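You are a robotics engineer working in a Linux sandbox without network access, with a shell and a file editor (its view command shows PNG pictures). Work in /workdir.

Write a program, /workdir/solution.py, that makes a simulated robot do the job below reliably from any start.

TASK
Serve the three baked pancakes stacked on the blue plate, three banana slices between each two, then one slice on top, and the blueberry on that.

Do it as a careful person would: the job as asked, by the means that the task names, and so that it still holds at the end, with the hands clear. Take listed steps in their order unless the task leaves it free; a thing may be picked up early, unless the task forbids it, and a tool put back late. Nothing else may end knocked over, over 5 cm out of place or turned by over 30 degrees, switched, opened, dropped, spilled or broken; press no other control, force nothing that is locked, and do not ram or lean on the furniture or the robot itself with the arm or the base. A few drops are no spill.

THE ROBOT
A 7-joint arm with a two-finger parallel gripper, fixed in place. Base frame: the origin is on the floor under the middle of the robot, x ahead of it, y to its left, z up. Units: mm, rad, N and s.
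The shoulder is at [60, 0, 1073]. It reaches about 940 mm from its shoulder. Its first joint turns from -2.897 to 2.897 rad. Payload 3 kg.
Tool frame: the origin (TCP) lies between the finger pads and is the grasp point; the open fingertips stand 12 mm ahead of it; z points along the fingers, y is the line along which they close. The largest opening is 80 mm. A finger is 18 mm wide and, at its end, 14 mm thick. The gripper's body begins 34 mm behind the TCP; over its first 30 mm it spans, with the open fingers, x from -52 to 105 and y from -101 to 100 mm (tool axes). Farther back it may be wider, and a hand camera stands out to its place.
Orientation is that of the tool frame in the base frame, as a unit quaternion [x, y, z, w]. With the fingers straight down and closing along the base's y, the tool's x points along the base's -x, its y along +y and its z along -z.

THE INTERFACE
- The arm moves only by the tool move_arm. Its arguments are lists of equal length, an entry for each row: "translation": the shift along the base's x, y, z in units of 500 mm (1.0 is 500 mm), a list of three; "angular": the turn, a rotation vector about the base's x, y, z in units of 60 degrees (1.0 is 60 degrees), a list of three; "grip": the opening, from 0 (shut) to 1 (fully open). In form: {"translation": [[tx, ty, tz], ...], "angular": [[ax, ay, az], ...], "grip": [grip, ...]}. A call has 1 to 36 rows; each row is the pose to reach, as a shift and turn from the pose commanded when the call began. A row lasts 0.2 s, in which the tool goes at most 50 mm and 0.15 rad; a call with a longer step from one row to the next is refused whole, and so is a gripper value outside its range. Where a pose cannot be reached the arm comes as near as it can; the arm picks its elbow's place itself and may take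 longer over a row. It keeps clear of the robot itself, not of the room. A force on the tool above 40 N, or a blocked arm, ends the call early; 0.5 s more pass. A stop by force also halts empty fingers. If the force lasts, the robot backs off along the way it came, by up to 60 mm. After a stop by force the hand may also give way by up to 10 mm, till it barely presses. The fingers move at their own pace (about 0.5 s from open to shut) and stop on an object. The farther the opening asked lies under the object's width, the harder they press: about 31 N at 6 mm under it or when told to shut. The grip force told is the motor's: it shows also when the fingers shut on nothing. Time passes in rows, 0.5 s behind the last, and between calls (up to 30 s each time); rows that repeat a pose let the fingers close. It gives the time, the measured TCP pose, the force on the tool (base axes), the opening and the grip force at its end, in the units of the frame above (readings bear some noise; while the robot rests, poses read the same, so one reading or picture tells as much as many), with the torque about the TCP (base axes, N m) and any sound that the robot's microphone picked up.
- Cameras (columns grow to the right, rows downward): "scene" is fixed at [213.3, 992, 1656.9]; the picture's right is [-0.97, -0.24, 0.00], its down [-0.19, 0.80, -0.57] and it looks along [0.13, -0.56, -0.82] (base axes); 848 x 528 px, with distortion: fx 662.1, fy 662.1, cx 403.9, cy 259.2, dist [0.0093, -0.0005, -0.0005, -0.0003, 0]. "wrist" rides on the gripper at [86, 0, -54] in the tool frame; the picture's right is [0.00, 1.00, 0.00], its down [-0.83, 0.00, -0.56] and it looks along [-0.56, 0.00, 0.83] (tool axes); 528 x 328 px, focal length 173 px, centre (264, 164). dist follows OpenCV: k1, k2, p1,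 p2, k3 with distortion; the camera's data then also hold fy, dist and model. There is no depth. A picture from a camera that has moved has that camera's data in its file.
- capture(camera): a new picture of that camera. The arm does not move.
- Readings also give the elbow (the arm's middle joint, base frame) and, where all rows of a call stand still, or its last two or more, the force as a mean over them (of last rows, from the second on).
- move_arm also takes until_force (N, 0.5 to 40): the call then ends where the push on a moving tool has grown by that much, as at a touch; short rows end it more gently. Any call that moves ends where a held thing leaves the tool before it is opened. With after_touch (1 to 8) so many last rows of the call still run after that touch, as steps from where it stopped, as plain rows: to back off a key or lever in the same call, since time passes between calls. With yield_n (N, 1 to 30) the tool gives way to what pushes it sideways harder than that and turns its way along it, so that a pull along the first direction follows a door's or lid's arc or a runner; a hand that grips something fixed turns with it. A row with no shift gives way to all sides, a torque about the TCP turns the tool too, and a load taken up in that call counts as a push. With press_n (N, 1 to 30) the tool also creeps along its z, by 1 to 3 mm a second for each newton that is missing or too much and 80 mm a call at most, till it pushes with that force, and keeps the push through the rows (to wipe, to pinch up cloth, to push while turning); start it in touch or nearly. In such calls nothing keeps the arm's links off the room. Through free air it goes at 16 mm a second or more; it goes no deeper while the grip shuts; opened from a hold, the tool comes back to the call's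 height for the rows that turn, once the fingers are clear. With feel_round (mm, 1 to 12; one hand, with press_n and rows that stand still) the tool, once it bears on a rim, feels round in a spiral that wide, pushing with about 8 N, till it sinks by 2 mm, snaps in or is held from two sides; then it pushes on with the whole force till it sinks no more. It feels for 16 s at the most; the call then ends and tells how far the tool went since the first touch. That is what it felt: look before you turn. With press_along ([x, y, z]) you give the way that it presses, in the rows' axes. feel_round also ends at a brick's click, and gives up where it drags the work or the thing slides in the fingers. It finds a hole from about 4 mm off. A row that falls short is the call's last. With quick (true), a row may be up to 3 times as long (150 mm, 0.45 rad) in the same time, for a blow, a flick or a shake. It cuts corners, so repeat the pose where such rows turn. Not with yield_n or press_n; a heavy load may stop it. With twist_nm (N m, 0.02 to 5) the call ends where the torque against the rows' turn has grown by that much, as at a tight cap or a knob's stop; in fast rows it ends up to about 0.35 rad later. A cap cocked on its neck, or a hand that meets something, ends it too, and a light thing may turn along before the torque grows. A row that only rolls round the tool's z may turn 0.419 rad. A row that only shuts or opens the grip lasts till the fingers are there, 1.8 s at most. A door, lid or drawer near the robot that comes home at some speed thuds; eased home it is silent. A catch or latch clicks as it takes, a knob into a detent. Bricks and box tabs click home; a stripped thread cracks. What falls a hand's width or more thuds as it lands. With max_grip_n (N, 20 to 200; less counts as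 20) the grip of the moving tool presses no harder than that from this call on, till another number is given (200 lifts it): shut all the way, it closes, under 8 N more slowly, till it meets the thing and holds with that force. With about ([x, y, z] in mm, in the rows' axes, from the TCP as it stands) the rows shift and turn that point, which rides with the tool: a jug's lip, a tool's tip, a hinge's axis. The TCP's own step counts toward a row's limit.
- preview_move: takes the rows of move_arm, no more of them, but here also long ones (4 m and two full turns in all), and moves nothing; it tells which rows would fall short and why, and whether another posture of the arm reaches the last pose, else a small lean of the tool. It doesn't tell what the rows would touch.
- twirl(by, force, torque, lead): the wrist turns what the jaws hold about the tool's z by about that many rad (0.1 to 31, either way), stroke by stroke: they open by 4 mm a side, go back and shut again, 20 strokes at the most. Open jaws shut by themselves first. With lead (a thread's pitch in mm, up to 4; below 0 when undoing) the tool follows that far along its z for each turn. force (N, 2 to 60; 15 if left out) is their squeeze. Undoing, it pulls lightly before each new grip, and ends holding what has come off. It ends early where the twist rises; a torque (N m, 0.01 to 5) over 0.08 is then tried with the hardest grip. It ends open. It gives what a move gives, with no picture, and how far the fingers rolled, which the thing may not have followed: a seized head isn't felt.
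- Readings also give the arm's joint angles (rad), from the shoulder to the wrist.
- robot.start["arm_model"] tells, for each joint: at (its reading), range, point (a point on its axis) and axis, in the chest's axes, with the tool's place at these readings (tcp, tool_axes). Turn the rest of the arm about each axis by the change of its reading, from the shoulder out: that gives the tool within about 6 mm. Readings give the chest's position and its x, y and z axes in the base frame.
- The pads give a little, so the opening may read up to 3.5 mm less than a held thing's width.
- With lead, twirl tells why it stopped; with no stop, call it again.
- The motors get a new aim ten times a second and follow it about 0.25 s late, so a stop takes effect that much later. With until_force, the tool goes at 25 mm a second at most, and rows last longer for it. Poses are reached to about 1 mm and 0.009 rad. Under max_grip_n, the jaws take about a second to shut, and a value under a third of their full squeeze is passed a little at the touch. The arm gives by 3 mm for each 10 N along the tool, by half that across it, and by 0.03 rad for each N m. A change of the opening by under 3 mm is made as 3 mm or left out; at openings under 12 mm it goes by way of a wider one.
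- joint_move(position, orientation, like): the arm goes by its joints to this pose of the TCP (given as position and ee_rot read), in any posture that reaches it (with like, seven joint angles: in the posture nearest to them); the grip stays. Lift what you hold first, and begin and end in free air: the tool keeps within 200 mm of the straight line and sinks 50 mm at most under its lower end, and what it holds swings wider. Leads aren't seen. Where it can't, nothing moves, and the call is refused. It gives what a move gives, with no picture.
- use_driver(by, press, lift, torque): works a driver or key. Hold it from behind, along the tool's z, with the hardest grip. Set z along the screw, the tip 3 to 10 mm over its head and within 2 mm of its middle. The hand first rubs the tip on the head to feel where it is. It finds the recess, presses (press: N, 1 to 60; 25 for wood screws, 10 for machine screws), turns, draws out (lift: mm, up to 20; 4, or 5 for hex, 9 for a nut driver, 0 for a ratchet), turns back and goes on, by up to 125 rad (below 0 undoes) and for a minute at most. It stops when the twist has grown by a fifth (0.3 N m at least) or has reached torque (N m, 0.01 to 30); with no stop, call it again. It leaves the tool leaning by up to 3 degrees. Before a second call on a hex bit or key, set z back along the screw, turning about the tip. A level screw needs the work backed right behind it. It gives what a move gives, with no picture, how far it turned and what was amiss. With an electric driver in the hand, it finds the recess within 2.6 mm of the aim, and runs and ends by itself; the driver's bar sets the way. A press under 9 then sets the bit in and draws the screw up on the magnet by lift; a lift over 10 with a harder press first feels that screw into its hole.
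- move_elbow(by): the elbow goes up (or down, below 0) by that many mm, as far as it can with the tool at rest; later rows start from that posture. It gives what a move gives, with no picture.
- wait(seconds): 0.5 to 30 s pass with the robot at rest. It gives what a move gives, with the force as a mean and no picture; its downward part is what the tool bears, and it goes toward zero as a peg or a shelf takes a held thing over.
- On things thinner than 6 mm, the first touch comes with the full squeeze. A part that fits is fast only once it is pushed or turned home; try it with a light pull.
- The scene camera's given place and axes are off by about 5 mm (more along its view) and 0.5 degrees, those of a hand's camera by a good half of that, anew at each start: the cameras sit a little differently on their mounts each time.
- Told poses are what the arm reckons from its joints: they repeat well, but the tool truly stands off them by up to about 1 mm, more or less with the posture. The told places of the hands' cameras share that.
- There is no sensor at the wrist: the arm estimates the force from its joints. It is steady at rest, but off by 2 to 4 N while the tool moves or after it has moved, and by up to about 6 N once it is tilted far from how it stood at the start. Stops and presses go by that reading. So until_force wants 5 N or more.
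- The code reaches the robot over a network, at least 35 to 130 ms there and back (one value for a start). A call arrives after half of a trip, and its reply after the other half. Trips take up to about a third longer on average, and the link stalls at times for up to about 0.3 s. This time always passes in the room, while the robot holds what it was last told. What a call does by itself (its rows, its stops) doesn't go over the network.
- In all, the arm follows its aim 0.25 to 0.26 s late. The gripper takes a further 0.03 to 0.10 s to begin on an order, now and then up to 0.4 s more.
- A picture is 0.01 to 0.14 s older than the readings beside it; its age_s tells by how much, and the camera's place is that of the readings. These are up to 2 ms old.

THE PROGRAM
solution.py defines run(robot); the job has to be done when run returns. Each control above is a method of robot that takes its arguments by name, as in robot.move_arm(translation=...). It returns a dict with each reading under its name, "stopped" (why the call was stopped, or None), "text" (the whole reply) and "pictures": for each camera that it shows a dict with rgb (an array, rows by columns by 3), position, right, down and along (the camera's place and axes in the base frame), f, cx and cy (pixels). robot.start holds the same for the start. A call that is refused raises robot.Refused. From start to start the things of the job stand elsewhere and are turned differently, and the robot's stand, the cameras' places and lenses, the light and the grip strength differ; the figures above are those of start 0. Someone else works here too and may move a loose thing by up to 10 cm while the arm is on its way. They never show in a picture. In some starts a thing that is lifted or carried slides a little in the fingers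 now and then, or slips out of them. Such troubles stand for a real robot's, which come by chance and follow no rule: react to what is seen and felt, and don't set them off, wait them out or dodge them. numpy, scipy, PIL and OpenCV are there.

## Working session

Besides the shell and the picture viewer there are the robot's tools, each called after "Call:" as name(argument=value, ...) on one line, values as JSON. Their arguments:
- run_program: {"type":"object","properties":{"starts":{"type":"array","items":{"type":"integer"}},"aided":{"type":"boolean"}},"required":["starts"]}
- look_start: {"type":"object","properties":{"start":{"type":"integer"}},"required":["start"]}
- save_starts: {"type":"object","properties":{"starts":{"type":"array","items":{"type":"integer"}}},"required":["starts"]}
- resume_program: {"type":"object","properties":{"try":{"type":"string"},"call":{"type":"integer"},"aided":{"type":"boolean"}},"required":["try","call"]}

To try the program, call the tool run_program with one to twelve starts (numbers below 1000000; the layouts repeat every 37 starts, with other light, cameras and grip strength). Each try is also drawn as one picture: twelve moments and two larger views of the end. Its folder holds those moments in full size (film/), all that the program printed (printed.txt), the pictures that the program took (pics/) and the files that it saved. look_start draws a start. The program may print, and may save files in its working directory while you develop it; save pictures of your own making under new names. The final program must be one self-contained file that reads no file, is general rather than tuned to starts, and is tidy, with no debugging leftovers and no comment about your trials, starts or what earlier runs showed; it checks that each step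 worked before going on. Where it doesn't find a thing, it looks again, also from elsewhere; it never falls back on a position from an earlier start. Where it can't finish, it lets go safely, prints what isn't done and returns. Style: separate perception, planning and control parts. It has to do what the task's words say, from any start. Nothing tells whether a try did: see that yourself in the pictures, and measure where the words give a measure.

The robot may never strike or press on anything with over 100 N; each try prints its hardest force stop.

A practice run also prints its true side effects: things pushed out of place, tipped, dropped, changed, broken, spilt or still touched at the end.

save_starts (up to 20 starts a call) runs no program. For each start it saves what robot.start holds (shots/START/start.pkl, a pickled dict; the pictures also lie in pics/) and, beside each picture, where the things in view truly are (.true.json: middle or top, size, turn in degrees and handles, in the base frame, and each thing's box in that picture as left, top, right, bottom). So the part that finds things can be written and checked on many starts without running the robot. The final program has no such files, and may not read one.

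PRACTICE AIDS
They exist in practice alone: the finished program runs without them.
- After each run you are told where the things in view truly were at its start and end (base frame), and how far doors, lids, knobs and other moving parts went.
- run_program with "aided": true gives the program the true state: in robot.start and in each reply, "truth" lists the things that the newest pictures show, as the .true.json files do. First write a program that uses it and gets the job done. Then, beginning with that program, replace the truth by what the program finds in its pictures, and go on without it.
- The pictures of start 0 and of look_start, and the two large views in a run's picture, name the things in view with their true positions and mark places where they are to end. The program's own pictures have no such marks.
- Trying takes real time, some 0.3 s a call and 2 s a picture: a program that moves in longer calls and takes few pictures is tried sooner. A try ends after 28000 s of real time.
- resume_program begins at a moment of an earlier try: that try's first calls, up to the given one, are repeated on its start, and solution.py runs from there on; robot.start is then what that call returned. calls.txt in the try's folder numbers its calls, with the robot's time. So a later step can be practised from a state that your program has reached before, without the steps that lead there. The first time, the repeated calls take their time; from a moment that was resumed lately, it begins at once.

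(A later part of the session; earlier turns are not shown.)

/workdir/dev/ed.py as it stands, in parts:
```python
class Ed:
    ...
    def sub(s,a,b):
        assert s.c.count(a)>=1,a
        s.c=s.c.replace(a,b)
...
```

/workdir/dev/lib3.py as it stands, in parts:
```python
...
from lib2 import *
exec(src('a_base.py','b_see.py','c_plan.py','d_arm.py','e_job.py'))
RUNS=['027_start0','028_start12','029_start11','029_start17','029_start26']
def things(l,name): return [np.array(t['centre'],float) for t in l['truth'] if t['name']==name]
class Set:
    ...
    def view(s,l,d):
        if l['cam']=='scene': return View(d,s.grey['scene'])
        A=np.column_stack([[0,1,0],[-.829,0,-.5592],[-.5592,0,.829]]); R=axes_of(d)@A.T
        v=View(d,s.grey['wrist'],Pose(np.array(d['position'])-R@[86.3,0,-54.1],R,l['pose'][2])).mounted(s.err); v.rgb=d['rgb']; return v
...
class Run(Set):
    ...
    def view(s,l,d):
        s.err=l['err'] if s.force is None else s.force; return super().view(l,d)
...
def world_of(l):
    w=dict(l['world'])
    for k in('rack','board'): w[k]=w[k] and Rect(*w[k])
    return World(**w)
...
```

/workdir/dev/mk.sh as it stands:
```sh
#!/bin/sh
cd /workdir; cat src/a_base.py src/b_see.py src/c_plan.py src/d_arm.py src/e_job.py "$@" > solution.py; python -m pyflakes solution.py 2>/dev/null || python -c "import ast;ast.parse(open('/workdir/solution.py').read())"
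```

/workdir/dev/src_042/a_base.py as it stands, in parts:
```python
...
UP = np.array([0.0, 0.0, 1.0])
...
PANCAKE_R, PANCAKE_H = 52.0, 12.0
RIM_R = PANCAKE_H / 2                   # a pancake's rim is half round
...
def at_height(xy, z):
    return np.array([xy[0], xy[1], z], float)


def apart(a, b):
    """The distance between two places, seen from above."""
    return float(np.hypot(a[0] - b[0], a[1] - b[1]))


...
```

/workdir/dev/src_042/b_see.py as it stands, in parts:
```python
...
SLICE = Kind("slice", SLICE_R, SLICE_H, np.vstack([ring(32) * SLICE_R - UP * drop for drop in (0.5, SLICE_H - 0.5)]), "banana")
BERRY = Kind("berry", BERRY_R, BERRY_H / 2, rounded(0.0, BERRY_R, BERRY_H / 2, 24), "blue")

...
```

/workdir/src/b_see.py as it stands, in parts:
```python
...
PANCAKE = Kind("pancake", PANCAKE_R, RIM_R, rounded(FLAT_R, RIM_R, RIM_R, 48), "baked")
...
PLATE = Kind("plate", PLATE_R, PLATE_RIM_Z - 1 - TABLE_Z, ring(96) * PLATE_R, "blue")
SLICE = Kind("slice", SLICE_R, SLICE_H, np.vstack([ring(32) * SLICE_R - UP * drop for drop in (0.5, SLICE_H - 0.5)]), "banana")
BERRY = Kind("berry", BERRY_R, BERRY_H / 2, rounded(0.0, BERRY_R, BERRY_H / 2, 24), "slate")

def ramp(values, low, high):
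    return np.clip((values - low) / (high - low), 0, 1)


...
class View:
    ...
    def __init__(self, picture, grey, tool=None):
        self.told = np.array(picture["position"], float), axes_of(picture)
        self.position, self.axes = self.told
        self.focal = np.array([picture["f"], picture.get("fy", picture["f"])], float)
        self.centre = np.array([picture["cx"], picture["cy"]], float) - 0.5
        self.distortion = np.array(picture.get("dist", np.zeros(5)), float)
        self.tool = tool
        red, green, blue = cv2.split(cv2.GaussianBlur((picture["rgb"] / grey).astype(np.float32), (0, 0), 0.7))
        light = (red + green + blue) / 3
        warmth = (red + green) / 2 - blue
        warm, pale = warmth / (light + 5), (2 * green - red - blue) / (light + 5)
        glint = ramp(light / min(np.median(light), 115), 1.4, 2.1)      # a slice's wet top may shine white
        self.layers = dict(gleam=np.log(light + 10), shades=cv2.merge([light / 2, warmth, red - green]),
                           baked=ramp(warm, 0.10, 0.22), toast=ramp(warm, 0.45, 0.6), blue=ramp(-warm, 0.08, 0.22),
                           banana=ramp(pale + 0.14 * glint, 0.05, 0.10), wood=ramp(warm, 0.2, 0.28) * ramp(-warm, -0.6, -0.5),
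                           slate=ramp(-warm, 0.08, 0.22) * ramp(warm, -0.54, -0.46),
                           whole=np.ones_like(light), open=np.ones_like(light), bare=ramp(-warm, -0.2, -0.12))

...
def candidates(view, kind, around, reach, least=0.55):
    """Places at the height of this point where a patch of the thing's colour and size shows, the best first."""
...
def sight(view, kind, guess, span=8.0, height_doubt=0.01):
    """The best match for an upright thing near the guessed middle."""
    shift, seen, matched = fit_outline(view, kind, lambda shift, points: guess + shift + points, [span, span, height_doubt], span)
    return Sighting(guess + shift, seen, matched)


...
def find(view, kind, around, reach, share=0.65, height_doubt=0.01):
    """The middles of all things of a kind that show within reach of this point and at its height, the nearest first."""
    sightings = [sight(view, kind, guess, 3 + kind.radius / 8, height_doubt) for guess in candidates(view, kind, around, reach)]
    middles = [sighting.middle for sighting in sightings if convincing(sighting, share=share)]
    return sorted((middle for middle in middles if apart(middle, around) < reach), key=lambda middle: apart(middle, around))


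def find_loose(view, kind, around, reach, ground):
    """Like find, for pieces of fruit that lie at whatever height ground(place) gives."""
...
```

```bash
cd /workdir && diff -r dev/src_042 src | grep -n -i "slate\|berry" | head -40; python - <<'E'
import sys; sys.path.insert(0,'dev')
from ed import Ed
with Ed('b_see.py') as e:
    e.sub('BERRY_H / 2, 24), "slate")','BERRY_H / 2, 24), "blue")')
    e.sub('''                           slate=ramp(-warm, 0.08, 0.22) * ramp(warm, -0.54, -0.46),
''','')
E
grep -n "slate" src/*.py; cat dev/spy.py; cat dev/sum.py; cat dev/t17.py
```

```text
3:< BERRY = Kind("berry", BERRY_R, BERRY_H / 2, rounded(0.0, BERRY_R, BERRY_H / 2, 24), "blue")
5:> BERRY = Kind("berry", BERRY_R, BERRY_H / 2, rounded(0.0, BERRY_R, BERRY_H / 2, 24), "slate")
7:>                            slate=ramp(-warm, 0.08, 0.22) * ramp(warm, -0.54, -0.46),
157:<         world.berry = next(iter(pieces(BERRY, [] if world.berry is None else [world.berry])), None)
159:>         known = [] if world.berry is None else [world.berry]
160:>         world.berry = min(pieces(BERRY, known), key=lambda middle: apart(middle, (known + [around])[0]), default=None)
164:<             return self.world.slices if kind is SLICE else self.world.berry is not None
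185:>             if world.slices if kind is SLICE else world.berry is not None:
210:>         """Whether the berry sits in the middle of the top slice; if it lies elsewhere on the stack, takes note of that."""
212:>         high, low = (find(view, BERRY, world.stack + UP * (rise + BERRY.height), PANCAKE_R) for rise in (SLICE_H, 0.0))
216:>         offset = min([apart(berry, top) for berry, top in product(high, world.layer)], default=np.inf)
218:>             world.berry = high[0] if offset < SLICE_R else low[0]
219:>         elif world.berry is not None and not self.off_stack(world.berry):
220:>             world.berry = None
226:>         self.crowned = False        # whether the berry is in its place
301:<             berries = find(view, BERRY, world.stack + UP * (SLICE_H + BERRY.height), PANCAKE_R)
307:<                 world.berry = berries[0] if self.crowned else find(view, BERRY, berries[0] - UP * SLICE_H, 15)[0]
308:<             elif world.berry is not None and not self.off_stack(world.berry):
309:<                 world.berry = None

import pickle as _pk
np.set_printoptions(precision=1,suppress=True,linewidth=170)
_LOG=[]; _S={}
def _truth(name): return [t for t in _S.get('T',[]) if t['name']==name]
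def _near(name,p):
    L=_truth(name)
    if not L: return np.full(3,np.nan),None
    t=min(L,key=lambda t:np.linalg.norm(np.array(t['centre'])-p)); return np.array(t['centre'],float),t.get('tilt')
def _picture(self,camera):
    import sys
    o=self.arm.robot.capture(camera=camera); T=o.get('truth',[]); _S['T']=T if isinstance(T,list) else T['things']
    f=sys._getframe(2); names=[]
    while f and len(names)<4: names.append(f.f_code.co_name); f=f.f_back
    s=_S['server']
    _LOG.append(dict(tag='/'.join(names),cam=camera,truth=_S['T'],pose=tuple(self.arm.measured()),q=self.arm.reading['joint angles'],t=self.arm.reading['time_s'],err=self.mount_error,served=s.served,
        world={k:(tuple(v) if isinstance(v,Rect) else v) for k,v in vars(s.world).items()}))
    _pk.dump(_LOG,open('log.pkl','wb'))
    return o['pictures'][camera]
Cameras.picture=_picture
_init=Server.__init__
def _init2(self,robot): _S['server']=self; _init(self,robot)
Server.__init__=_init2
_reach=Arm.reaches
def _reach2(self,poses):
    picks=np.unique(np.linspace(0,len(poses)-1,36).round().astype(int))
    try: r=self.robot.preview_move(**self.arguments([poses[k] for k in picks]))
    except self.robot.Refused as e: _note('refused',e); return False
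    if 'would fall short' in r: _note('short',len(picks),str(r['would fall short'])[:260])
    return 'would fall short' not in r
Arm.reaches=_reach2
def _note(*a):
    print(*a,file=open('notes.txt','a'))
_take=Server.take_pancake
def _take2(self,m,g):
    _note('t%d'%self.arm.reading['time_s'],'grip p%.0f D%.0f a%.0f/%.0f gap%.1f'%(g.pitch/DEG,wrap(g.azimuth-bearing(m))/DEG,g.ahead,g.aside,finger_gap(m,g,self.world.rack,False)),'err',m-_near('baked pancake',m)[0])
    h=_take(self,m,g); p=self.arm.measured(); _note('   held',h.middle,'true',p.R.T@(_near('baked pancake',p.p+p.R@h.middle)[0]-p.p),'w',p.opening); return h
Server.take_pancake=_take2
_laying=laying
def laying(h,az,w):
    p=_laying(h,az,w); _S['lay']=(h,az,next_seat(w),p); return p
_stack=Server.look_at_stack
def _stack2(self):
    _stack(self)
    if self.served>_S.get('served',0):
        _S['served']=self.served; h,az,seat,p=_S['lay']; c,t=_near('baked pancake',seat+UP*6); Rz=rotation(-UP*az)
        _note('   LAID',self.served,'D%.0f pitch %.0f'%(wrap(az-bearing(seat))/DEG,np.arcsin(-p.touch.R[2,2])/DEG),'hold',h.middle,'seen',Rz@(self.world.stack-UP*12-seat),'true',Rz@(c-UP*6-seat),t)
Server.look_at_stack=_stack2
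_survey=Server.survey
def _survey2(self):
    _survey(self); e=self.cameras.mount_error; w=self.world
    _note('mount',e[:3],e[3:]/DEG,'slices',len(w.slices),'berry',w.berry is not None,'err',np.mean([s-_near('banana slice',s)[0] for s in w.slices],0)[:2])
Server.survey=_survey2
_close=Arm.close_to
def _close2(self,least):
    _close(self,least); _S.setdefault('closes',[]).append('%.1f/%.1f'%(self.reading['gripper_width'],self.reading['gripper_force']))
    open('closes.txt','w').write(' '.join(_S['closes']))
Arm.close_to=_close2
_elbow=Arm.raise_elbow
def _elbow2(self):
    q=self.reading['joint angles']; t=self.reading['time_s']; _elbow(self); m=self.measured()
    print('%.0f %.1f'%(t,self.reading['time_s']-t),q,self.reading['joint angles'],m.p-self.pose.p,self.reading['stopped'],file=open('elbow.txt','a'))
Arm.raise_elbow=_elbow2
import sys,glob,re
for r in sorted(glob.glob('/workdir/runs/'+sys.argv[1])):
    N=open(r+'/notes.txt').read(); out=[]
    for l in N.splitlines():
        if ' grip ' in l: out.append('\n  '+' '.join(l.split()[2:5]))
        elif 'held' in l: out.append('z%s/%s'%tuple(x.split()[-1] for x in re.findall(r'\[(.*?)\]',l)))
        elif 'LAID' in l: out.append(' '.join(l.split()[2:5]).replace('pitch ','p')+' '+' '.join(re.findall(r'\[(.*?)\]',l)[-1].split()[:2])+' t'+l.split()[-1])
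        elif 'mount' not in l: out.append(l[:60])
    print(r.split('/')[-1],' '.join(out).replace('\n ',' |'))
from lib3 import *
np.set_printoptions(precision=2)
def light(S,v,P):
    im=cv2.GaussianBlur((v.rgb/S.grey['wrist']).astype(np.float32),(0,0),.7).mean(2); px=np.round(v.project(P)).astype(int); return im[px[:,1].clip(0,327),px[:,0].clip(0,527)],np.median(im)
A=[];H=[]
for r in sorted(glob.glob('/workdir/runs/042*')+glob.glob('/workdir/runs/035*')):
    S=Run(r); row=[]
    for l,d in S.D[-7:]+[x for x in S.D if 'survey' in x[0]['tag']][-1:]:
        v=S.view(l,d); b=things(l,'blueberry')
        if b: L,m=light(S,v,b[0]+ring(8)*4); row.append((np.median(L),np.median(L)/m))
    A.append(np.max(row,0))
    for l,d in [x for x in S.D if 'look_at_plate' in x[0]['tag']][2:7]:
        v=S.view(l,d); w=world_of(l)
        for f in find_loose(v,BERRY,w.plate,110,w.ground): L,m=light(S,v,f+ring(8)*4); H.append((np.median(L),np.median(L)/m))
print(np.array(A).T); print(np.array(H).T)
```

```bash
cd /workdir && sh dev/mk.sh && cat dev/lib3.py && cat > dev/t17.py <<'E'
from lib3 import *
np.set_printoptions(precision=1,suppress=True)
n=0
for r in sorted(glob.glob('/workdir/runs/042*')+glob.glob('/workdir/runs/035*')):
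    S=Run(r)
    for l,d in [x for x in S.D if 'look_at_plate' in x[0]['tag']][1:]:
        v=S.view(l,d); w=world_of(l); n+=1
        for kind,name in ((BERRY,'blueberry'),(SLICE,'banana slice')):
            for f in find_loose(v,kind,w.plate,130,w.ground):
                if w.stack is not None and apart(f,w.stack)<=PANCAKE_R: continue
                T=things(l,name)
                if min([apart(f,t) for t in T],default=99)>5: print(r[-12:],l['t'],l['served'],kind.name,f,'r',apart(f,w.plate))
print(n)
E
cd dev && time python t17.py
```

```text
import sys; sys.path.insert(0,'/workdir/dev')
from lib2 import *
exec(src('a_base.py','b_see.py','c_plan.py','d_arm.py','e_job.py'))
RUNS=['027_start0','028_start12','029_start11','029_start17','029_start26']
def things(l,name): return [np.array(t['centre'],float) for t in l['truth'] if t['name']==name]
class Set:
    def __init__(s,r):
        s.name=r; s.D=load_run(r); run=os.path.dirname(s.D[0][1]['file'])
        s.grey={c:grey_of(dict(rgb=cv2.imread(f'{run}/000_{c}.png')[:,:,::-1])) for c in('wrist','scene')}; s.err=np.zeros(6)
    def view(s,l,d):
        if l['cam']=='scene': return View(d,s.grey['scene'])
        A=np.column_stack([[0,1,0],[-.829,0,-.5592],[-.5592,0,.829]]); R=axes_of(d)@A.T
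        v=View(d,s.grey['wrist'],Pose(np.array(d['position'])-R@[86.3,0,-54.1],R,l['pose'][2])).mounted(s.err); v.rgb=d['rgb']; return v
    def tagged(s,*tags): return [(l,s.view(l,d)) for l,d in s.D if l['tag'] in tags]
    def calibrate(s):
        for it in range(2):
            V=s.tagged('board'); T=[at_height(c,787) for c in things(V[0][0],'banana slice')]; G=[[] for _ in T]
            for k,(l,v) in enumerate(V):
                for m in find(v,SLICE,np.mean(T,0),170):
                    j=np.argmin([apart(m,t) for t in T])
                    if apart(m,T[j])<12: G[j].append((k,m))
                    else: print('false',m)
            s.err=mount_error([v for l,v in V],[g for g in G if len(g)>1])
            s.res=np.array([m-t for g,t in zip(G,T) for k,m in g])
        return s
def true_cal(S):
    V=S.tagged('board'); T=[at_height(c,787) for c in things(V[0][0],'banana slice')]; obs=[]
    for k,(l,v) in enumerate(V):
        for m in find(v,SLICE,np.mean(T,0),170):
            j=np.argmin([apart(m,t) for t in T]); obs.append((k,j,v.project(m)))
    c=lambda x:np.r_[np.ravel([(V[k][1].project(T[j]+[x[6],x[7],0],V[k][1].remounted(x[:6]))-p) for k,j,p in obs])/.6,x[3:6]/.005]
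    o=least_squares(c,np.zeros(8),x_scale=[1,1,1,.005,.005,.005,1,1]); S.err=o.x[:6]; S.off=np.r_[o.x[6:],0]; return S
def true_rack(S):
    for l,d in S.D:
        P=things(l,'baked pancake')
        if len(P)==3:
            a=azimuth_of(P[1]-P[0]); return Rect((np.mean(P,0)-rotation(UP*a)@[62/3,-98/3,0])[:2],a,RACK_HALF)
class Run(Set):
    "runs of the real program with the spy"
    def view(s,l,d):
        s.err=l['err'] if s.force is None else s.force; return super().view(l,d)
    force=None
    def grep(s,*words,t0=0,t1=1e9): return [(l,s.view(l,d)) for l,d in s.D if any(w in l['tag'] for w in words) and t0<=l['t']<=t1]
def world_of(l):
    w=dict(l['world'])
    for k in('rack','board'): w[k]=w[k] and Rect(*w[k])
    return World(**w)
def draw(v,kind,middle,im=None,col=(255,0,0)):
    im=v.rgb.copy() if im is None else im
    for x,y in v.project(outline(v,kind.shape+middle)[0])[::2]: cv2.circle(im,(int(round(x)),int(round(y))),0,col)
    return im
217
real	0m35.461s
user	0m34.155s
sys	0m0.481s
```

```bash
cd /workdir && sh dev/mk.sh dev/spy.py dev/fault.py
```

```text
(no output)
```

Call:
run_program(starts=[22,25], aided=true)

```text
start 22: the program ran to its end; ended at 504 s after 442 calls; force stops 0; side effects: none; picture: runs/045_start22/film.png
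truly, at the start (base frame, mm): baked pancake middle [174.0, 744.0, 821.0], turned -72.0 degrees; baked pancake middle [207.0, 642.0, 821.0], turned -2.0 degrees; baked pancake middle [328.0, 672.0, 821.0], turned 68.0 degrees; banana slice middle [494.0, 276.0, 779.0], turned -42.0 degrees; banana slice middle [543.0, 232.0, 779.0], turned -11.0 degrees; banana slice middle [592.0, 188.0, 779.0], turned 20.0 degrees; banana slice middle [541.0, 328.0, 779.0], turned 51.0 degrees; banana slice middle [590.0, 284.0, 779.0], turned 82.0 degrees; banana slice middle [639.0, 240.0, 779.0], turned 113.0 degrees; banana slice middle [660.0, 312.0, 779.0], turned 144.0 degrees; blueberry middle [610.0, 358.0, 778.0], turned -42.0 degrees; blue plate middle [469.0, 534.0, 770.0], turned -61.0 degrees; pancake rack middle [261.0, 716.0, 787.0], turned -72.0 degrees
truly, at the end (base frame, mm): baked pancake middle [174.0, 744.0, 821.0], turned -72.0 degrees; baked pancake middle [617.0, 499.0, 799.0], turned -54.0 degrees; baked pancake middle [616.0, 499.0, 772.0], turned 27.0 degrees; banana slice middle [617.0, 533.0, 813.0], turned 77.0 degrees; banana slice middle [601.0, 433.0, 781.0], turned 80.0 degrees; banana slice middle [645.0, 485.0, 813.0], turned 126.0 degrees; banana slice middle [617.0, 531.0, 786.0], turned 156.0 degrees; blue plate middle [626.0, 498.0, 770.0], turned -59.0 degrees; fruit board middle [597.0, 274.0, 766.0], turned -47.0 degrees; pancake rack middle [261.0, 716.0, 787.0], turned -72.0 degrees
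  [dropped pancake at 1.00, 68 s]
At 68 s: the pancake is not in the jaws. Looking again.
At 75 s: the hand has no room to push the pancake. Looking again.
  [pushed [409.4 553.1 772. ] [ 50.1 -17.    0. ] -> (array([457., 538., 775.]), 176) ]
  [pushed [455.8 538.9 772. ] [15.4 -5.2  0. ] -> (array([470., 535., 775.]), 176) ]
  [pushed [468.5 535.8 772. ] [15.  -5.1  0. ] -> (array([483., 532., 775.]), 177) ]
  [pushed [481.5 532.1 772. ] [14.  -4.9  0. ] -> (array([496., 529., 775.]), 177) ]
  [pushed [494.5 529.3 772. ] [13.7 -4.9  0. ] -> (array([508., 526., 775.]), 177) ]
  [pushed [505.9 526.1 772. ] [13.5 -5.   0. ] -> (array([521., 522., 775.]), 177) ]
  [pushed [519.5 522.8 772. ] [13.4 -5.   0. ] -> (array([533., 520., 775.]), 177) ]
  [pushed [532.  519.8 772. ] [13.3 -4.9  0. ] -> (array([545., 516., 775.]), 177) ]
  [pushed [543.8 516.7 772. ] [13.3 -4.8  0. ] -> (array([556., 514., 775.]), 177) ]
  [pushed [555. 514. 772.] [13.  -4.8  0. ] -> (array([568., 511., 775.]), 177) ]
  [pushed [566.3 511.2 772. ] [12.8 -4.9  0. ] -> (array([579., 509., 774.]), 177) ]
  [pushed [578. 509. 772.] [12.4 -4.7  0. ] -> (array([591., 507., 774.]), 177) ]
  [pushed [590.1 507.6 772. ] [12.4 -4.4  0. ] -> (array([603., 505., 774.]), 177) ]
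At 216 s: the slice is not where it was expected. Looking again.
  [pushed [602.2 504.6 772. ] [13.  -4.4  0. ] -> (array([616., 499., 772.]), 180) ]
  [dropped slice at 0.50, 254 s]
At 256 s: the slice is not in the jaws. Looking again.
  [dropped slice at 0.80, 314 s]
At 315 s: the slice is not in the jaws. Looking again.
At 328 s: the slice is not where it was expected. Looking again.
At 425 s: the slice is not in the jaws. Looking again.
At 440 s: the slice is not where it was expected. Looking again.
At 470 s: the hand has no room at the slice. Looking again.
At 478 s: the hand has no room at the slice. Looking again.
Not done: 2 of 3 pancakes are on the plate, with 1 slices on the top one and no berry on them.

start 25: the program ran to its end; ended at 441 s after 393 calls; force stops 0; side effects: banana broken; picture: runs/045_start25/film.png
truly, at the start (base frame, mm): baked pancake middle [235.0, 687.0, 821.0], turned -38.0 degrees; baked pancake middle [319.0, 620.0, 821.0], turned 32.0 degrees; baked pancake middle [403.0, 712.0, 821.0], turned 102.0 degrees; banana slice middle [567.0, 338.0, 779.0], turned -49.0 degrees; banana slice middle [610.0, 288.0, 779.0], turned -18.0 degrees; banana slice middle [653.0, 238.0, 779.0], turned 13.0 degrees; banana slice middle [620.0, 384.0, 779.0], turned 44.0 degrees; banana slice middle [663.0, 334.0, 779.0], turned 75.0 degrees; banana slice middle [706.0, 284.0, 779.0], turned 106.0 degrees; banana slice middle [736.0, 353.0, 779.0], turned 137.0 degrees; blueberry middle [691.0, 404.0, 778.0], turned -49.0 degrees; blue plate middle [487.0, 539.0, 770.0], turned -39.0 degrees; pancake rack middle [323.0, 711.0, 787.0], turned -38.0 degrees
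truly, at the end (base frame, mm): baked pancake middle [234.0, 687.0, 821.0], turned -39.0 degrees; baked pancake middle [446.0, 584.0, 772.0], turned 21.0 degrees; baked pancake middle [424.0, 603.0, 796.0], turned 111.0 degrees; banana slice middle [439.0, 552.0, 785.0], turned -6.0 degrees; banana slice middle [471.0, 570.0, 793.0], turned -2.0 degrees; banana slice middle [653.0, 238.0, 779.0], turned 12.0 degrees; banana slice middle [441.0, 588.0, 785.0], turned 65.0 degrees; banana slice middle [475.0, 598.0, 785.0], turned 107.0 degrees; banana slice middle [525.0, 526.0, 787.0], turned 111.0 degrees; banana slice middle [475.0, 538.0, 779.0], turned 106.0 degrees; blueberry middle [691.0, 404.0, 778.0], turned -49.0 degrees; blue plate middle [445.0, 584.0, 770.0], turned -28.0 degrees; pancake rack middle [322.0, 711.0, 787.0], turned -39.0 degrees; fruit board middle [663.0, 334.0, 766.0], turned -49.0 degrees
  [dropped slice at 0.60, 95 s]
At 97 s: the slice is not in the jaws. Looking again.
At 224 s: the slice is not where it was expected. Looking again.
  [dropped slice at 0.75, 261 s]
At 262 s: the slice is not in the jaws. Looking again.
At 291 s: the slice is not where it was expected. Looking again.
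At 301 s: the slice is not where it was expected. Looking again.
At 336 s: the slice is not where it was expected. Looking again.
At 349 s: the slice is not where it was expected. Looking again.
At 370 s: the plate is not where it was expected. Looking again.
At 399 s: the plate is not where it was expected. Looking again.
At 425 s: the slice is not in the jaws. Looking again.
At 432 s: the hand has no room to push the pancake. Looking again.
At 436 s: the hand has no room to push the pancake. Looking again.
At 440 s: the hand has no room to push the pancake. Looking again.
Not done: 2 of 3 pancakes are on the plate, with 0 slices on the top one and no berry on them.
```

View /workdir/runs/045_start25/film.png

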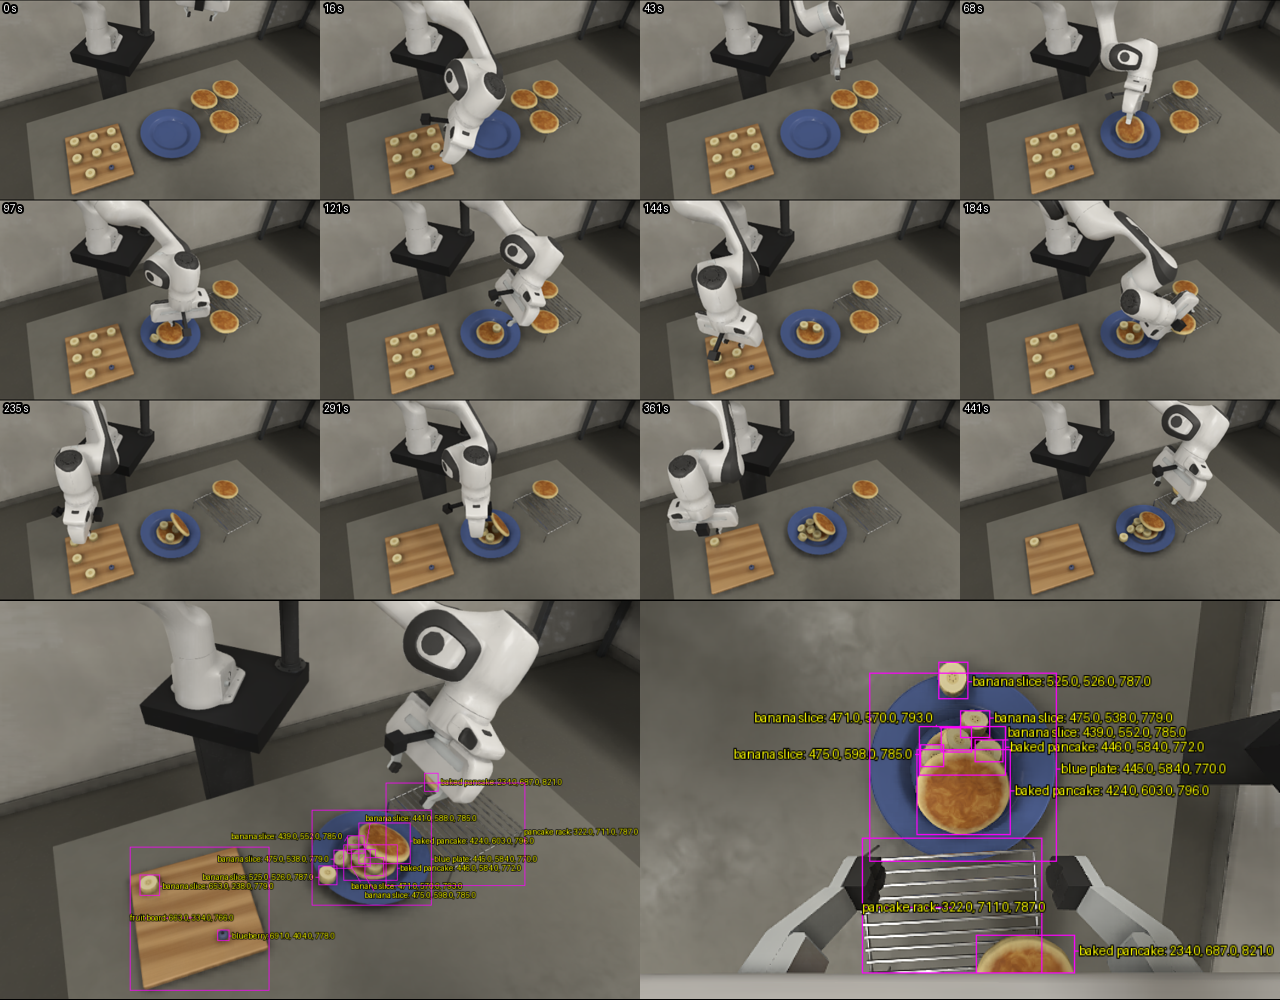

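```bash
cd /workdir && cat runs/045_start25/notes.txt; cat > dev/t17.py <<'E'
from lib3 import *
np.set_printoptions(precision=0,suppress=True,linewidth=200)
S=Run(sys.argv[1]); t0,t1=float(sys.argv[2]),float(sys.argv[3])
for l,d in S.D:
    if t0<=l['t']<=t1:
        P=things(l,'blue plate'); 
        near=lambda n:[(np.array(t['centre'])-P[0],t.get('tilt')) for t in l['truth'] if t['name']==n and P and apart(t['centre'],P[0])<130]
        print('%.0f'%l['t'],l['tag'][:40],P and P[0],'|',*['%s%s'%x for x in near('baked pancake')],'|',*['%s%s'%x for x in near('banana slice')])
E
cd dev; python t17.py 045_start25 150 345
```

```text
mount [-2.6  2.7  2.8] [ 0.  -0.1 -0. ] slices 7 berry True err [-0.2 -1.1]
t51 grip p21 D-46 a34/9 gap4.7 err [-0.   0.5 -0. ]
   held [-7.   1.6 30.6] true [-9.3  2.4 31. ] w 12.7
   LAID 1 D-50 pitch 47 hold [-6.   1.2 29.7] seen [-0.9  0.4  0. ] true [-0.4  0.6  0. ] 0
t184 grip p41 D71 a34/0 gap6.2 err [-0.9  0.6 -0. ]
   held [ 1.1 -2.5 28.8] true [-0.4 -3.3 30.2] w 13.3
   LAID 2 D80 pitch 35 hold [ 1.4 -2.5 28.6] seen [8.4 2.4 0. ] true [  1.   -0.3 -27. ] 0
153 carry/move_fruit/_mf2/serve_slice [487. 539. 770.] | [-2.  0.  2.]0 | [-14. -30.  16.]0 [-18.  19.  16.]0 [29.  8. 41.]1
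160 look_down/look_at_plate/look_at_stack/_s [487. 539. 770.] | [-2.  0.  2.]0 | [-14. -30.  16.]0 [-18.  19.  16.]0 [29.  8. 16.]0
164 look_down/look_at_rack/serve_pancake/wor [487. 539. 770.] | [-2.  0.  2.]0 | [-14. -30.  16.]0 [-18.  19.  16.]0 [29.  8. 16.]0
176 expect/follow_pancake/reach_under/serve_ [487. 539. 770.] | | [-14. -30.  16.]0 [-18.  19.  16.]0 [29.  8. 16.]0
178 expect/reach_under/serve_pancake/work [487. 539. 770.] | | [-14. -30.  16.]0 [-18.  19.  16.]0 [29.  8. 16.]0
180 expect/follow_pancake/reach_under/serve_ [487. 539. 770.] | | [-14. -30.  16.]0 [-18.  19.  16.]0 [29.  8. 16.]0
183 expect/follow_pancake/reach_under/serve_ [487. 539. 770.] | | [-14. -30.  16.]0 [-18.  19.  16.]0 [29.  8. 16.]0
189 take_pancake/_take2/serve_pancake/work [487. 539. 770.] | | [-14. -30.  16.]0 [-18.  19.  16.]0 [29.  8. 16.]0
192 take_pancake/_take2/serve_pancake/work [487. 539. 770.] | | [-14. -30.  16.]0 [-18.  19.  16.]0 [29.  8. 16.]0
196 carry/lay_pancake/_lp2/serve_pancake [487. 539. 770.] | [-2.  0.  2.]0 [-19.  22. 133.]40 | [-14. -30.  16.]0 [-18.  19.  16.]0 [29.  8. 16.]0
198 carry/lay_pancake/_lp2/serve_pancake [487. 539. 770.] | [-2.  0.  2.]0 [-19.  22.  73.]40 | [-14. -30.  16.]0 [-18.  19.  16.]0 [29.  8. 16.]0
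212 look_down/look_at_plate/look_at_stack/_s [487. 539. 770.] | [-2.  0.  2.]0 [-23.  28.  38.]53 | [-14. -30.  16.]0 [-17.  17.  16.]0 [29.  8. 16.]0
224 expect/move_fruit/_mf2/serve_slice [487. 539. 770.] | [-2.  0.  2.]0 [-23.  28.  38.]53 | [-14. -30.  16.]0 [-17.  17.  16.]0 [29.  8. 16.]0
228 look_down/look_for_fruit/work/run [487. 539. 770.] | [-2.  0.  2.]0 [-23.  28.  38.]53 | [-14. -30.  16.]0 [-17.  17.  16.]0 [29.  8. 16.]0
231 look_down/look_at_plate/look_at_stack/_s [487. 539. 770.] | [-2.  0.  2.]0 [-23.  28.  38.]53 | [-14. -30.  16.]0 [-17.  17.  16.]0 [29.  8. 16.]0
235 expect/move_fruit/_mf2/serve_slice [487. 539. 770.] | [-2.  0.  2.]0 [-23.  28.  38.]53 | [-14. -30.  16.]0 [-17.  17.  16.]0 [29.  8. 16.]0
236 expect/move_fruit/_mf2/serve_slice [487. 539. 770.] | [-2.  0.  2.]0 [-23.  28.  38.]53 | [-14. -30.  16.]0 [-17.  17.  16.]0 [29.  8. 16.]0
238 expect/move_fruit/_mf2/serve_slice [487. 539. 770.] | [-23.  28.  38.]53 | [-14. -30.  16.]0 [-17.  17.  16.]0 [29.  8. 16.]0
240 carry/move_fruit/_mf2/serve_slice [487. 539. 770.] | [-2.  0.  2.]0 [-23.  28.  38.]53 | [-14. -30.  16.]0 [-17.  17.  16.]0 [29.  8. 16.]0
243 carry/move_fruit/_mf2/serve_slice [487. 539. 770.] | [-2.  0.  2.]0 [-23.  28.  38.]53 | [-14. -30.  16.]0 [ 17. -10.  67.]0 [-17.  17.  16.]0 [29.  8. 16.]0
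250 look_down/look_at_plate/look_at_stack/_s [487. 539. 770.] | [-2.  0.  2.]0 [-23.  27.  38.]53 | [-14. -30.  16.]0 [ 19. -16.  24.]42 [-17.  17.  16.]0 [29.  8. 16.]0
254 expect/move_fruit/_mf2/serve_slice [487. 539. 770.] | [-2.  0.  2.]0 [-23.  27.  38.]53 | [-14. -30.  16.]0 [ 19. -16.  24.]42 [-17.  17.  16.]0 [29.  8. 16.]0
255 expect/move_fruit/_mf2/serve_slice [487. 539. 770.] | [-2.  0.  2.]0 [-23.  27.  38.]53 | [-14. -30.  16.]0 [ 19. -16.  24.]42 [-17.  17.  16.]0 [29.  8. 16.]0
256 expect/move_fruit/_mf2/serve_slice [487. 539. 770.] | [-23.  27.  38.]53 | [-14. -30.  16.]0 [ 19. -16.  24.]42 [-17.  17.  16.]0 [29.  8. 16.]0
257 carry/move_fruit/_mf2/serve_slice [487. 539. 770.] | [-2.  0.  2.]0 [-23.  27.  38.]53 | [-14. -30.  16.]0 [ 19. -16.  24.]42 [-17.  17.  16.]0 [29.  8. 16.]0
262 carry/move_fruit/_mf2/serve_slice [487. 539. 770.] | [-2.  0.  2.]0 [-23.  27.  38.]53 | [-14. -30.  16.]0 [ 19. -16.  24.]42 [-17.  17.  16.]0 [29.  8. 16.]0
266 look_down/look_for_fruit/work/run [487. 539. 770.] | [-2.  0.  2.]0 [-23.  27.  38.]53 | [-14. -30.  16.]0 [ 19. -16.  24.]42 [-17.  17.  16.]0 [29.  8. 16.]0
270 look_down/look_at_plate/look_at_stack/_s [487. 539. 770.] | [-2.  0.  2.]0 [-23.  27.  38.]53 | [-14. -30.  16.]0 [ 19. -16.  24.]42 [-17.  17.  16.]0 [29.  8. 16.]0
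274 expect/move_fruit/_mf2/serve_slice [487. 539. 770.] | [-2.  0.  2.]0 [-23.  27.  38.]53 | [-14. -30.  16.]0 [ 19. -16.  24.]42 [-17.  17.  16.]0 [29.  8. 16.]0
275 expect/move_fruit/_mf2/serve_slice [487. 539. 770.] | [-2.  0.  2.]0 [-23.  27.  38.]53 | [-14. -30.  16.]0 [ 19. -16.  24.]42 [-17.  17.  16.]0 [29.  8. 16.]0
276 expect/move_fruit/_mf2/serve_slice [487. 539. 770.] | [-23.  27.  38.]53 | [-14. -30.  16.]0 [ 19. -16.  24.]42 [-17.  17.  16.]0 [29.  8. 16.]0
279 carry/move_fruit/_mf2/serve_slice [487. 539. 770.] | [-2.  0.  2.]0 [-23.  27.  38.]53 | [-14. -30.  16.]0 [ 19. -16.  24.]42 [-17.  17.  16.]0 [29.  8. 16.]0
282 carry/move_fruit/_mf2/serve_slice [487. 539. 770.] | [-2.  0.  2.]0 [-23.  27.  38.]53 | [-14. -30.  16.]0 [ 19. -16.  24.]42 [-17.  17.  16.]0 [29.  8. 16.]0 [ 18. -10.  68.]0
288 look_down/look_at_plate/look_at_stack/_s [487. 539. 770.] | [-2.  0.  2.]0 [-23.  27.  37.]53 | [-14. -30.  16.]0 [ 19. -19.  23.]35 [-16.  17.  16.]0 [29.  8. 16.]0 [ 19. -49.  12.]37
291 expect/move_fruit/_mf2/serve_slice [487. 539. 770.] | [-2.  0.  2.]0 [-23.  27.  37.]53 | [-14. -30.  16.]0 [ 19. -19.  23.]35 [-16.  17.  16.]0 [29.  8. 16.]0 [ 19. -49.  12.]37
296 look_down/look_for_fruit/work/run [487. 539. 770.] | [-2.  0.  2.]0 [-23.  27.  37.]53 | [-14. -30.  16.]0 [ 19. -19.  23.]35 [-16.  17.  16.]0 [29.  8. 16.]0 [ 19. -49.  12.]37
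298 look_down/look_at_plate/look_at_stack/_s [487. 539. 770.] | [-2.  0.  2.]0 [-23.  27.  37.]53 | [-14. -30.  16.]0 [ 19. -19.  23.]35 [-16.  17.  16.]0 [29.  8. 16.]0 [ 19. -49.  12.]37
301 expect/move_fruit/_mf2/serve_slice [487. 539. 770.] | [-2.  0.  2.]0 [-23.  27.  37.]53 | [-14. -30.  16.]0 [ 19. -19.  23.]35 [-16.  17.  16.]0 [29.  8. 16.]0 [ 19. -49.  12.]37
305 look_down/look_for_fruit/work/run [487. 539. 770.] | [-2.  0.  2.]0 [-23.  27.  37.]53 | [-14. -30.  16.]0 [ 19. -19.  23.]35 [-16.  17.  16.]0 [29.  8. 16.]0 [ 19. -49.  12.]37
307 look_down/look_at_plate/look_at_stack/_s [487. 539. 770.] | [-2.  0.  2.]0 [-23.  27.  37.]53 | [-14. -30.  16.]0 [ 19. -19.  23.]35 [-16.  17.  16.]0 [29.  8. 16.]0 [ 19. -49.  12.]37
313 expect/move_fruit/_mf2/serve_slice [487. 539. 770.] | [-23.  27.  37.]53 | [-14. -30.  16.]0 [ 19. -19.  23.]35 [-16.  17.  16.]0 [29.  8. 16.]0 [ 19. -49.  12.]37
314 expect/move_fruit/_mf2/serve_slice [487. 539. 770.] | [-23.  27.  37.]53 | [-14. -30.  16.]0 [ 19. -19.  23.]35 [-16.  17.  16.]0 [29.  8. 16.]0 [ 19. -49.  12.]37
315 expect/move_fruit/_mf2/serve_slice [487. 539. 770.] | [-23.  27.  37.]53 | [-14. -30.  16.]0 [ 19. -19.  23.]35 [-16.  17.  16.]0 [29.  8. 16.]0 [ 19. -49.  12.]37
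318 carry/move_fruit/_mf2/serve_slice [487. 539. 770.] | [-23.  27.  37.]53 | [-14. -30.  16.]0 [ 19. -19.  23.]35 [-16.  17.  16.]0 [29.  8. 16.]0 [ 19. -49.  12.]37
321 carry/move_fruit/_mf2/serve_slice [485. 540. 770.] | [-1.  0.  2.]0 [-24.  29.  39.]56 | [-14. -30.  16.]0 [ 20. -19.  23.]35 [-16.  17.  16.]0 [30.  8. 16.]0 [ 21. -11.  68.]0 [ 19. -49.  12.]37
328 look_down/look_at_plate/look_at_stack/_s [465. 558. 770.] | [ 0. -1.  2.]0 [-19.  21.  30.]41 | [-12. -32.  16.]0 [ 21. -18.  23.]35 [-9.  8. 16.]0 [31.  9. 16.]0 [ 55. -39.  11.]150 [ 23. -51.  11.]33
330 look_down/look_at_plate/look_at_stack/_s [465. 558. 770.] | [ 0. -1.  2.]0 [-19.  21.  30.]41 | [-12. -32.  16.]0 [ 21. -18.  23.]35 [-9.  8. 16.]0 [31.  9. 16.]0 [ 55. -39.  11.]150 [ 23. -51.  11.]33
334 expect/move_fruit/_mf2/serve_slice [465. 558. 770.] | [ 0. -1.  2.]0 [-19.  21.  30.]41 | [-12. -32.  16.]0 [ 21. -18.  23.]35 [-9.  8. 16.]0 [31.  9. 16.]0 [ 55. -39.  11.]150 [ 23. -51.  11.]33
335 expect/move_fruit/_mf2/serve_slice [465. 558. 770.] | [ 0. -1.  2.]0 [-19.  21.  30.]41 | [-12. -32.  16.]0 [ 21. -18.  23.]35 [-9.  8. 16.]0 [31.  9. 16.]0 [ 55. -39.  11.]150 [ 23. -51.  11.]33
336 expect/move_fruit/_mf2/serve_slice [465. 558. 770.] | [ 0. -1.  1.]1 [-18.  21.  30.]40 | [-12. -32.  15.]0 [ 21. -18.  23.]36 [-9.  7. 15.]0 [30.  9. 15.]0 [ 55. -38.  10.]150 [ 24. -50.  10.]39
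341 look_down/look_for_fruit/work/run [465. 558. 770.] | [ 0. -1.  2.]0 [-18.  21.  30.]40 | [-12. -32.  16.]0 [ 21. -18.  23.]36 [-8.  7. 16.]0 [30.  9. 16.]0 [ 55. -38.  11.]150 [ 22. -51.  11.]33
343 look_down/look_at_plate/look_at_stack/_s [465. 558. 770.] | [ 0. -1.  2.]0 [-18.  21.  30.]40 | [-12. -32.  16.]0 [ 21. -18.  23.]36 [-8.  7. 16.]0 [30.  9. 16.]0 [ 55. -38.  11.]150 [ 22. -51.  11.]33
```

```bash
cd /workdir/dev && cat > t18.py <<'E'
from lib3 import *
np.set_printoptions(precision=2,suppress=True,linewidth=200)
A=[]
for r in sorted(glob.glob('/workdir/runs/042*')+glob.glob('/workdir/runs/035*')+glob.glob('/workdir/runs/04[345]*')):
    S=Run(r)
    for l,d in [x for x in S.D if 'look_at_plate/look_at_stack' in x[0]['tag'] and x[0]['served']]:
        v=S.view(l,d); w=world_of(l)
        P=find(v,PLATE,w.plate,130,0.5,2.0)
        if not P: continue
        top=w.stack+at_height(P[0]-w.plate,0)-UP*RIM_R
        ss=[sight(v,PANCAKE,g,3+PANCAKE_R/8,3.0) for g in candidates(v,PANCAKE,top,80)]
        T=[t for t in l['truth'] if t['name']=='baked pancake' and apart(t['centre'],top)<80]
        t=max(T,key=lambda t:t['centre'][2])
        good=abs(t['centre'][2]-top[2])<2 
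        if good and ss: A.append([ss[0].middle[2]-top[2],ss[0].seen,ss[0].matched,len(ss)])
        else: print(r[-12:],'%.0f'%l['t'],l['served'],np.array(t['centre'])-top,t['tilt'],[(s.middle-top,round(s.seen,2),round(s.matched,2)) for s in ss])
A=np.array(A); print(len(A)); print(np.percentile(A,[0,1,5,50,95,99,100],axis=0))
E
time python t18.py
```

```text
/043_start22 80 1 [ 5.93 -1.43 10.  ] 168 [(array([ 3.09, -0.4 ,  5.82]), np.float64(1.0), np.float64(0.99))]
/043_start22 86 1 [ 2.72 -1.25 10.  ] 168 [(array([-0.13, -0.11,  6.06]), np.float64(1.0), np.float64(0.99))]
/043_start22 93 1 [ 3.   -1.38 10.  ] 168 [(array([ 0.07, -0.14,  5.87]), np.float64(1.0), np.float64(0.99))]
/043_start22 99 1 [ 2.81 -1.27 10.  ] 168 [(array([ 0.05, -0.07,  5.86]), np.float64(1.0), np.float64(0.98))]
/043_start22 105 1 [ 2.78 -0.91 10.  ] 168 [(array([-0.01, -0.08,  5.89]), np.float64(1.0), np.float64(0.99))]
/043_start22 111 1 [ 2.92 -1.18 10.  ] 168 [(array([ 0.03, -0.12,  5.96]), np.float64(1.0), np.float64(0.99))]
/044_start22 82 1 [ 30.65 -17.28   3.  ] 176 [(array([ 29.93, -16.87,   0.92]), np.float64(1.0), np.float64(1.0))]
/045_start22 79 1 [ 2.6  -0.09 10.  ] 168 [(array([ 0.04, -0.03,  5.94]), np.float64(1.0), np.float64(1.0))]
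/045_start22 94 1 [ 35.88 -12.81   3.  ] 176 [(array([ 34.69, -11.88,   0.94]), np.float64(1.0), np.float64(1.0))]
/045_start22 103 1 [ 1.9  -0.89  3.  ] 176 [(array([ 0.45, -0.1 ,  1.6 ]), np.float64(1.0), np.float64(1.0))]
/045_start22 112 1 [ 2.51 -0.1   3.  ] 177 [(array([ 1.04, -0.  ,  1.43]), np.float64(1.0), np.float64(1.0))]
/045_start22 122 1 [ 1.84 -0.33  3.  ] 177 [(array([ 0.31, -0.01,  1.33]), np.float64(1.0), np.float64(1.0))]
/045_start22 131 1 [2.34 0.01 3.  ] 177 [(array([0.24, 0.15, 1.51]), np.float64(1.0), np.float64(1.0))]
/045_start22 141 1 [ 1.6  -0.76  3.  ] 177 [(array([0.14, 0.08, 1.42]), np.float64(1.0), np.float64(1.0))]
/045_start22 150 1 [ 1.09 -0.02  3.  ] 177 [(array([ 0.05, -0.19,  1.38]), np.float64(1.0), np.float64(1.0))]
/045_start22 160 1 [ 1.15 -0.94  3.  ] 177 [(array([-0.02, -0.26,  1.35]), np.float64(1.0), np.float64(1.0))]
/045_start22 169 1 [1.28 0.22 3.  ] 177 [(array([0.32, 0.17, 1.55]), np.float64(1.0), np.float64(1.0))]
/045_start22 179 1 [ 1.94 -0.14  3.  ] 177 [(array([0.28, 0.1 , 1.44]), np.float64(1.0), np.float64(1.0))]
/045_start22 188 1 [ 1.33 -0.21  2.  ] 177 [(array([ 0.36, -0.18,  1.49]), np.float64(1.0), np.float64(1.0))]
/045_start22 198 1 [ 0.87 -1.14  2.  ] 177 [(array([-0.06, -0.49,  1.39]), np.float64(1.0), np.float64(1.0))]
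/045_start22 208 1 [ 1.17 -0.67  2.  ] 177 [(array([-0.04, -0.48,  1.29]), np.float64(1.0), np.float64(1.0))]
/045_start22 224 1 [0.14 0.7  2.  ] 177 [(array([-0.71,  0.29,  1.32]), np.float64(1.0), np.float64(1.0))]
/045_start25 212 2 [-20.46  27.92   9.  ] 53 [(array([-6.15,  3.96,  1.  ]), np.float64(1.0), np.float64(0.45))]
/045_start25 231 2 [-15.31  25.34   9.  ] 53 [(array([-2.3 ,  1.71,  1.46]), np.float64(1.0), np.float64(0.48))]
/045_start25 250 2 [-12.69  22.69   9.  ] 53 [(array([0.21, 0.34, 1.63]), np.float64(1.0), np.float64(0.48))]
/045_start25 270 2 [-13.34  22.22   9.  ] 53 [(array([-0.27, -0.09,  1.49]), np.float64(1.0), np.float64(0.48))]
/045_start25 288 2 [-12.68  22.59   8.  ] 53 [(array([ 0.04, -0.32,  1.91]), np.float64(1.0), np.float64(0.53))]
/045_start25 298 2 [-12.54  22.84   8.  ] 53 [(array([0.05, 0.  , 1.84]), np.float64(1.0), np.float64(0.52))]
/045_start25 307 2 [-12.81  22.62   8.  ] 53 [(array([-0.11, -0.14,  1.9 ]), np.float64(1.0), np.float64(0.52))]
/045_start25 432 2 [-14.63  14.76  -3.  ] 23 [(array([-3.8 ,  4.37,  7.82]), np.float64(1.0), np.float64(0.68))]
/045_start25 436 2 [-10.7   10.53  -3.  ] 23 [(array([-0.2 ,  0.65,  7.39]), np.float64(1.0), np.float64(0.59))]
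/045_start25 440 2 [-10.35   9.76  -3.  ] 23 [(array([-0.07,  0.12,  7.38]), np.float64(1.0), np.float64(0.59))]
317
[[-1.55  1.    0.5   1.  ]
 [-1.33  1.    0.56  1.  ]
 [-1.01  1.    0.94  1.  ]
 [-0.41  1.    1.    1.  ]
 [ 0.49  1.    1.    1.  ]
 [ 1.42  1.    1.    1.  ]
 [ 1.7   1.    1.    1.  ]]
real	0m49.187s
user	0m41.320s
sys	0m2.485s
```

```bash
cd /workdir/dev && sed -i 's/^        if good and ss: A.append.*/        if good and ss and ss[0].matched<0.93: print("LOW",r[-12:],l["t"],l["served"],t["tilt"],ss[0].matched)/; s/^        else: print(r.*//; s/^A=np.array(A).*//' t18.py && python t18.py
```

```text
LOW /045_start22 408.4 2 0 0.9242424242424242
LOW /045_start22 448.7 2 0 0.9242424242424242
LOW /045_start22 470.4 2 0 0.9242424242424242
LOW /045_start22 477.9 2 0 0.9242424242424242
LOW /045_start22 485.4 2 0 0.9242424242424242
LOW /045_start25 328.1 2 41 0.5079365079365079
LOW /045_start25 330.5 2 41 0.5639097744360902
LOW /045_start25 343.3 2 40 0.568
LOW /045_start25 355.7 2 38 0.6
LOW /045_start25 385.5 2 40 0.5
LOW /045_start25 414.8 2 39 0.5528455284552846
```

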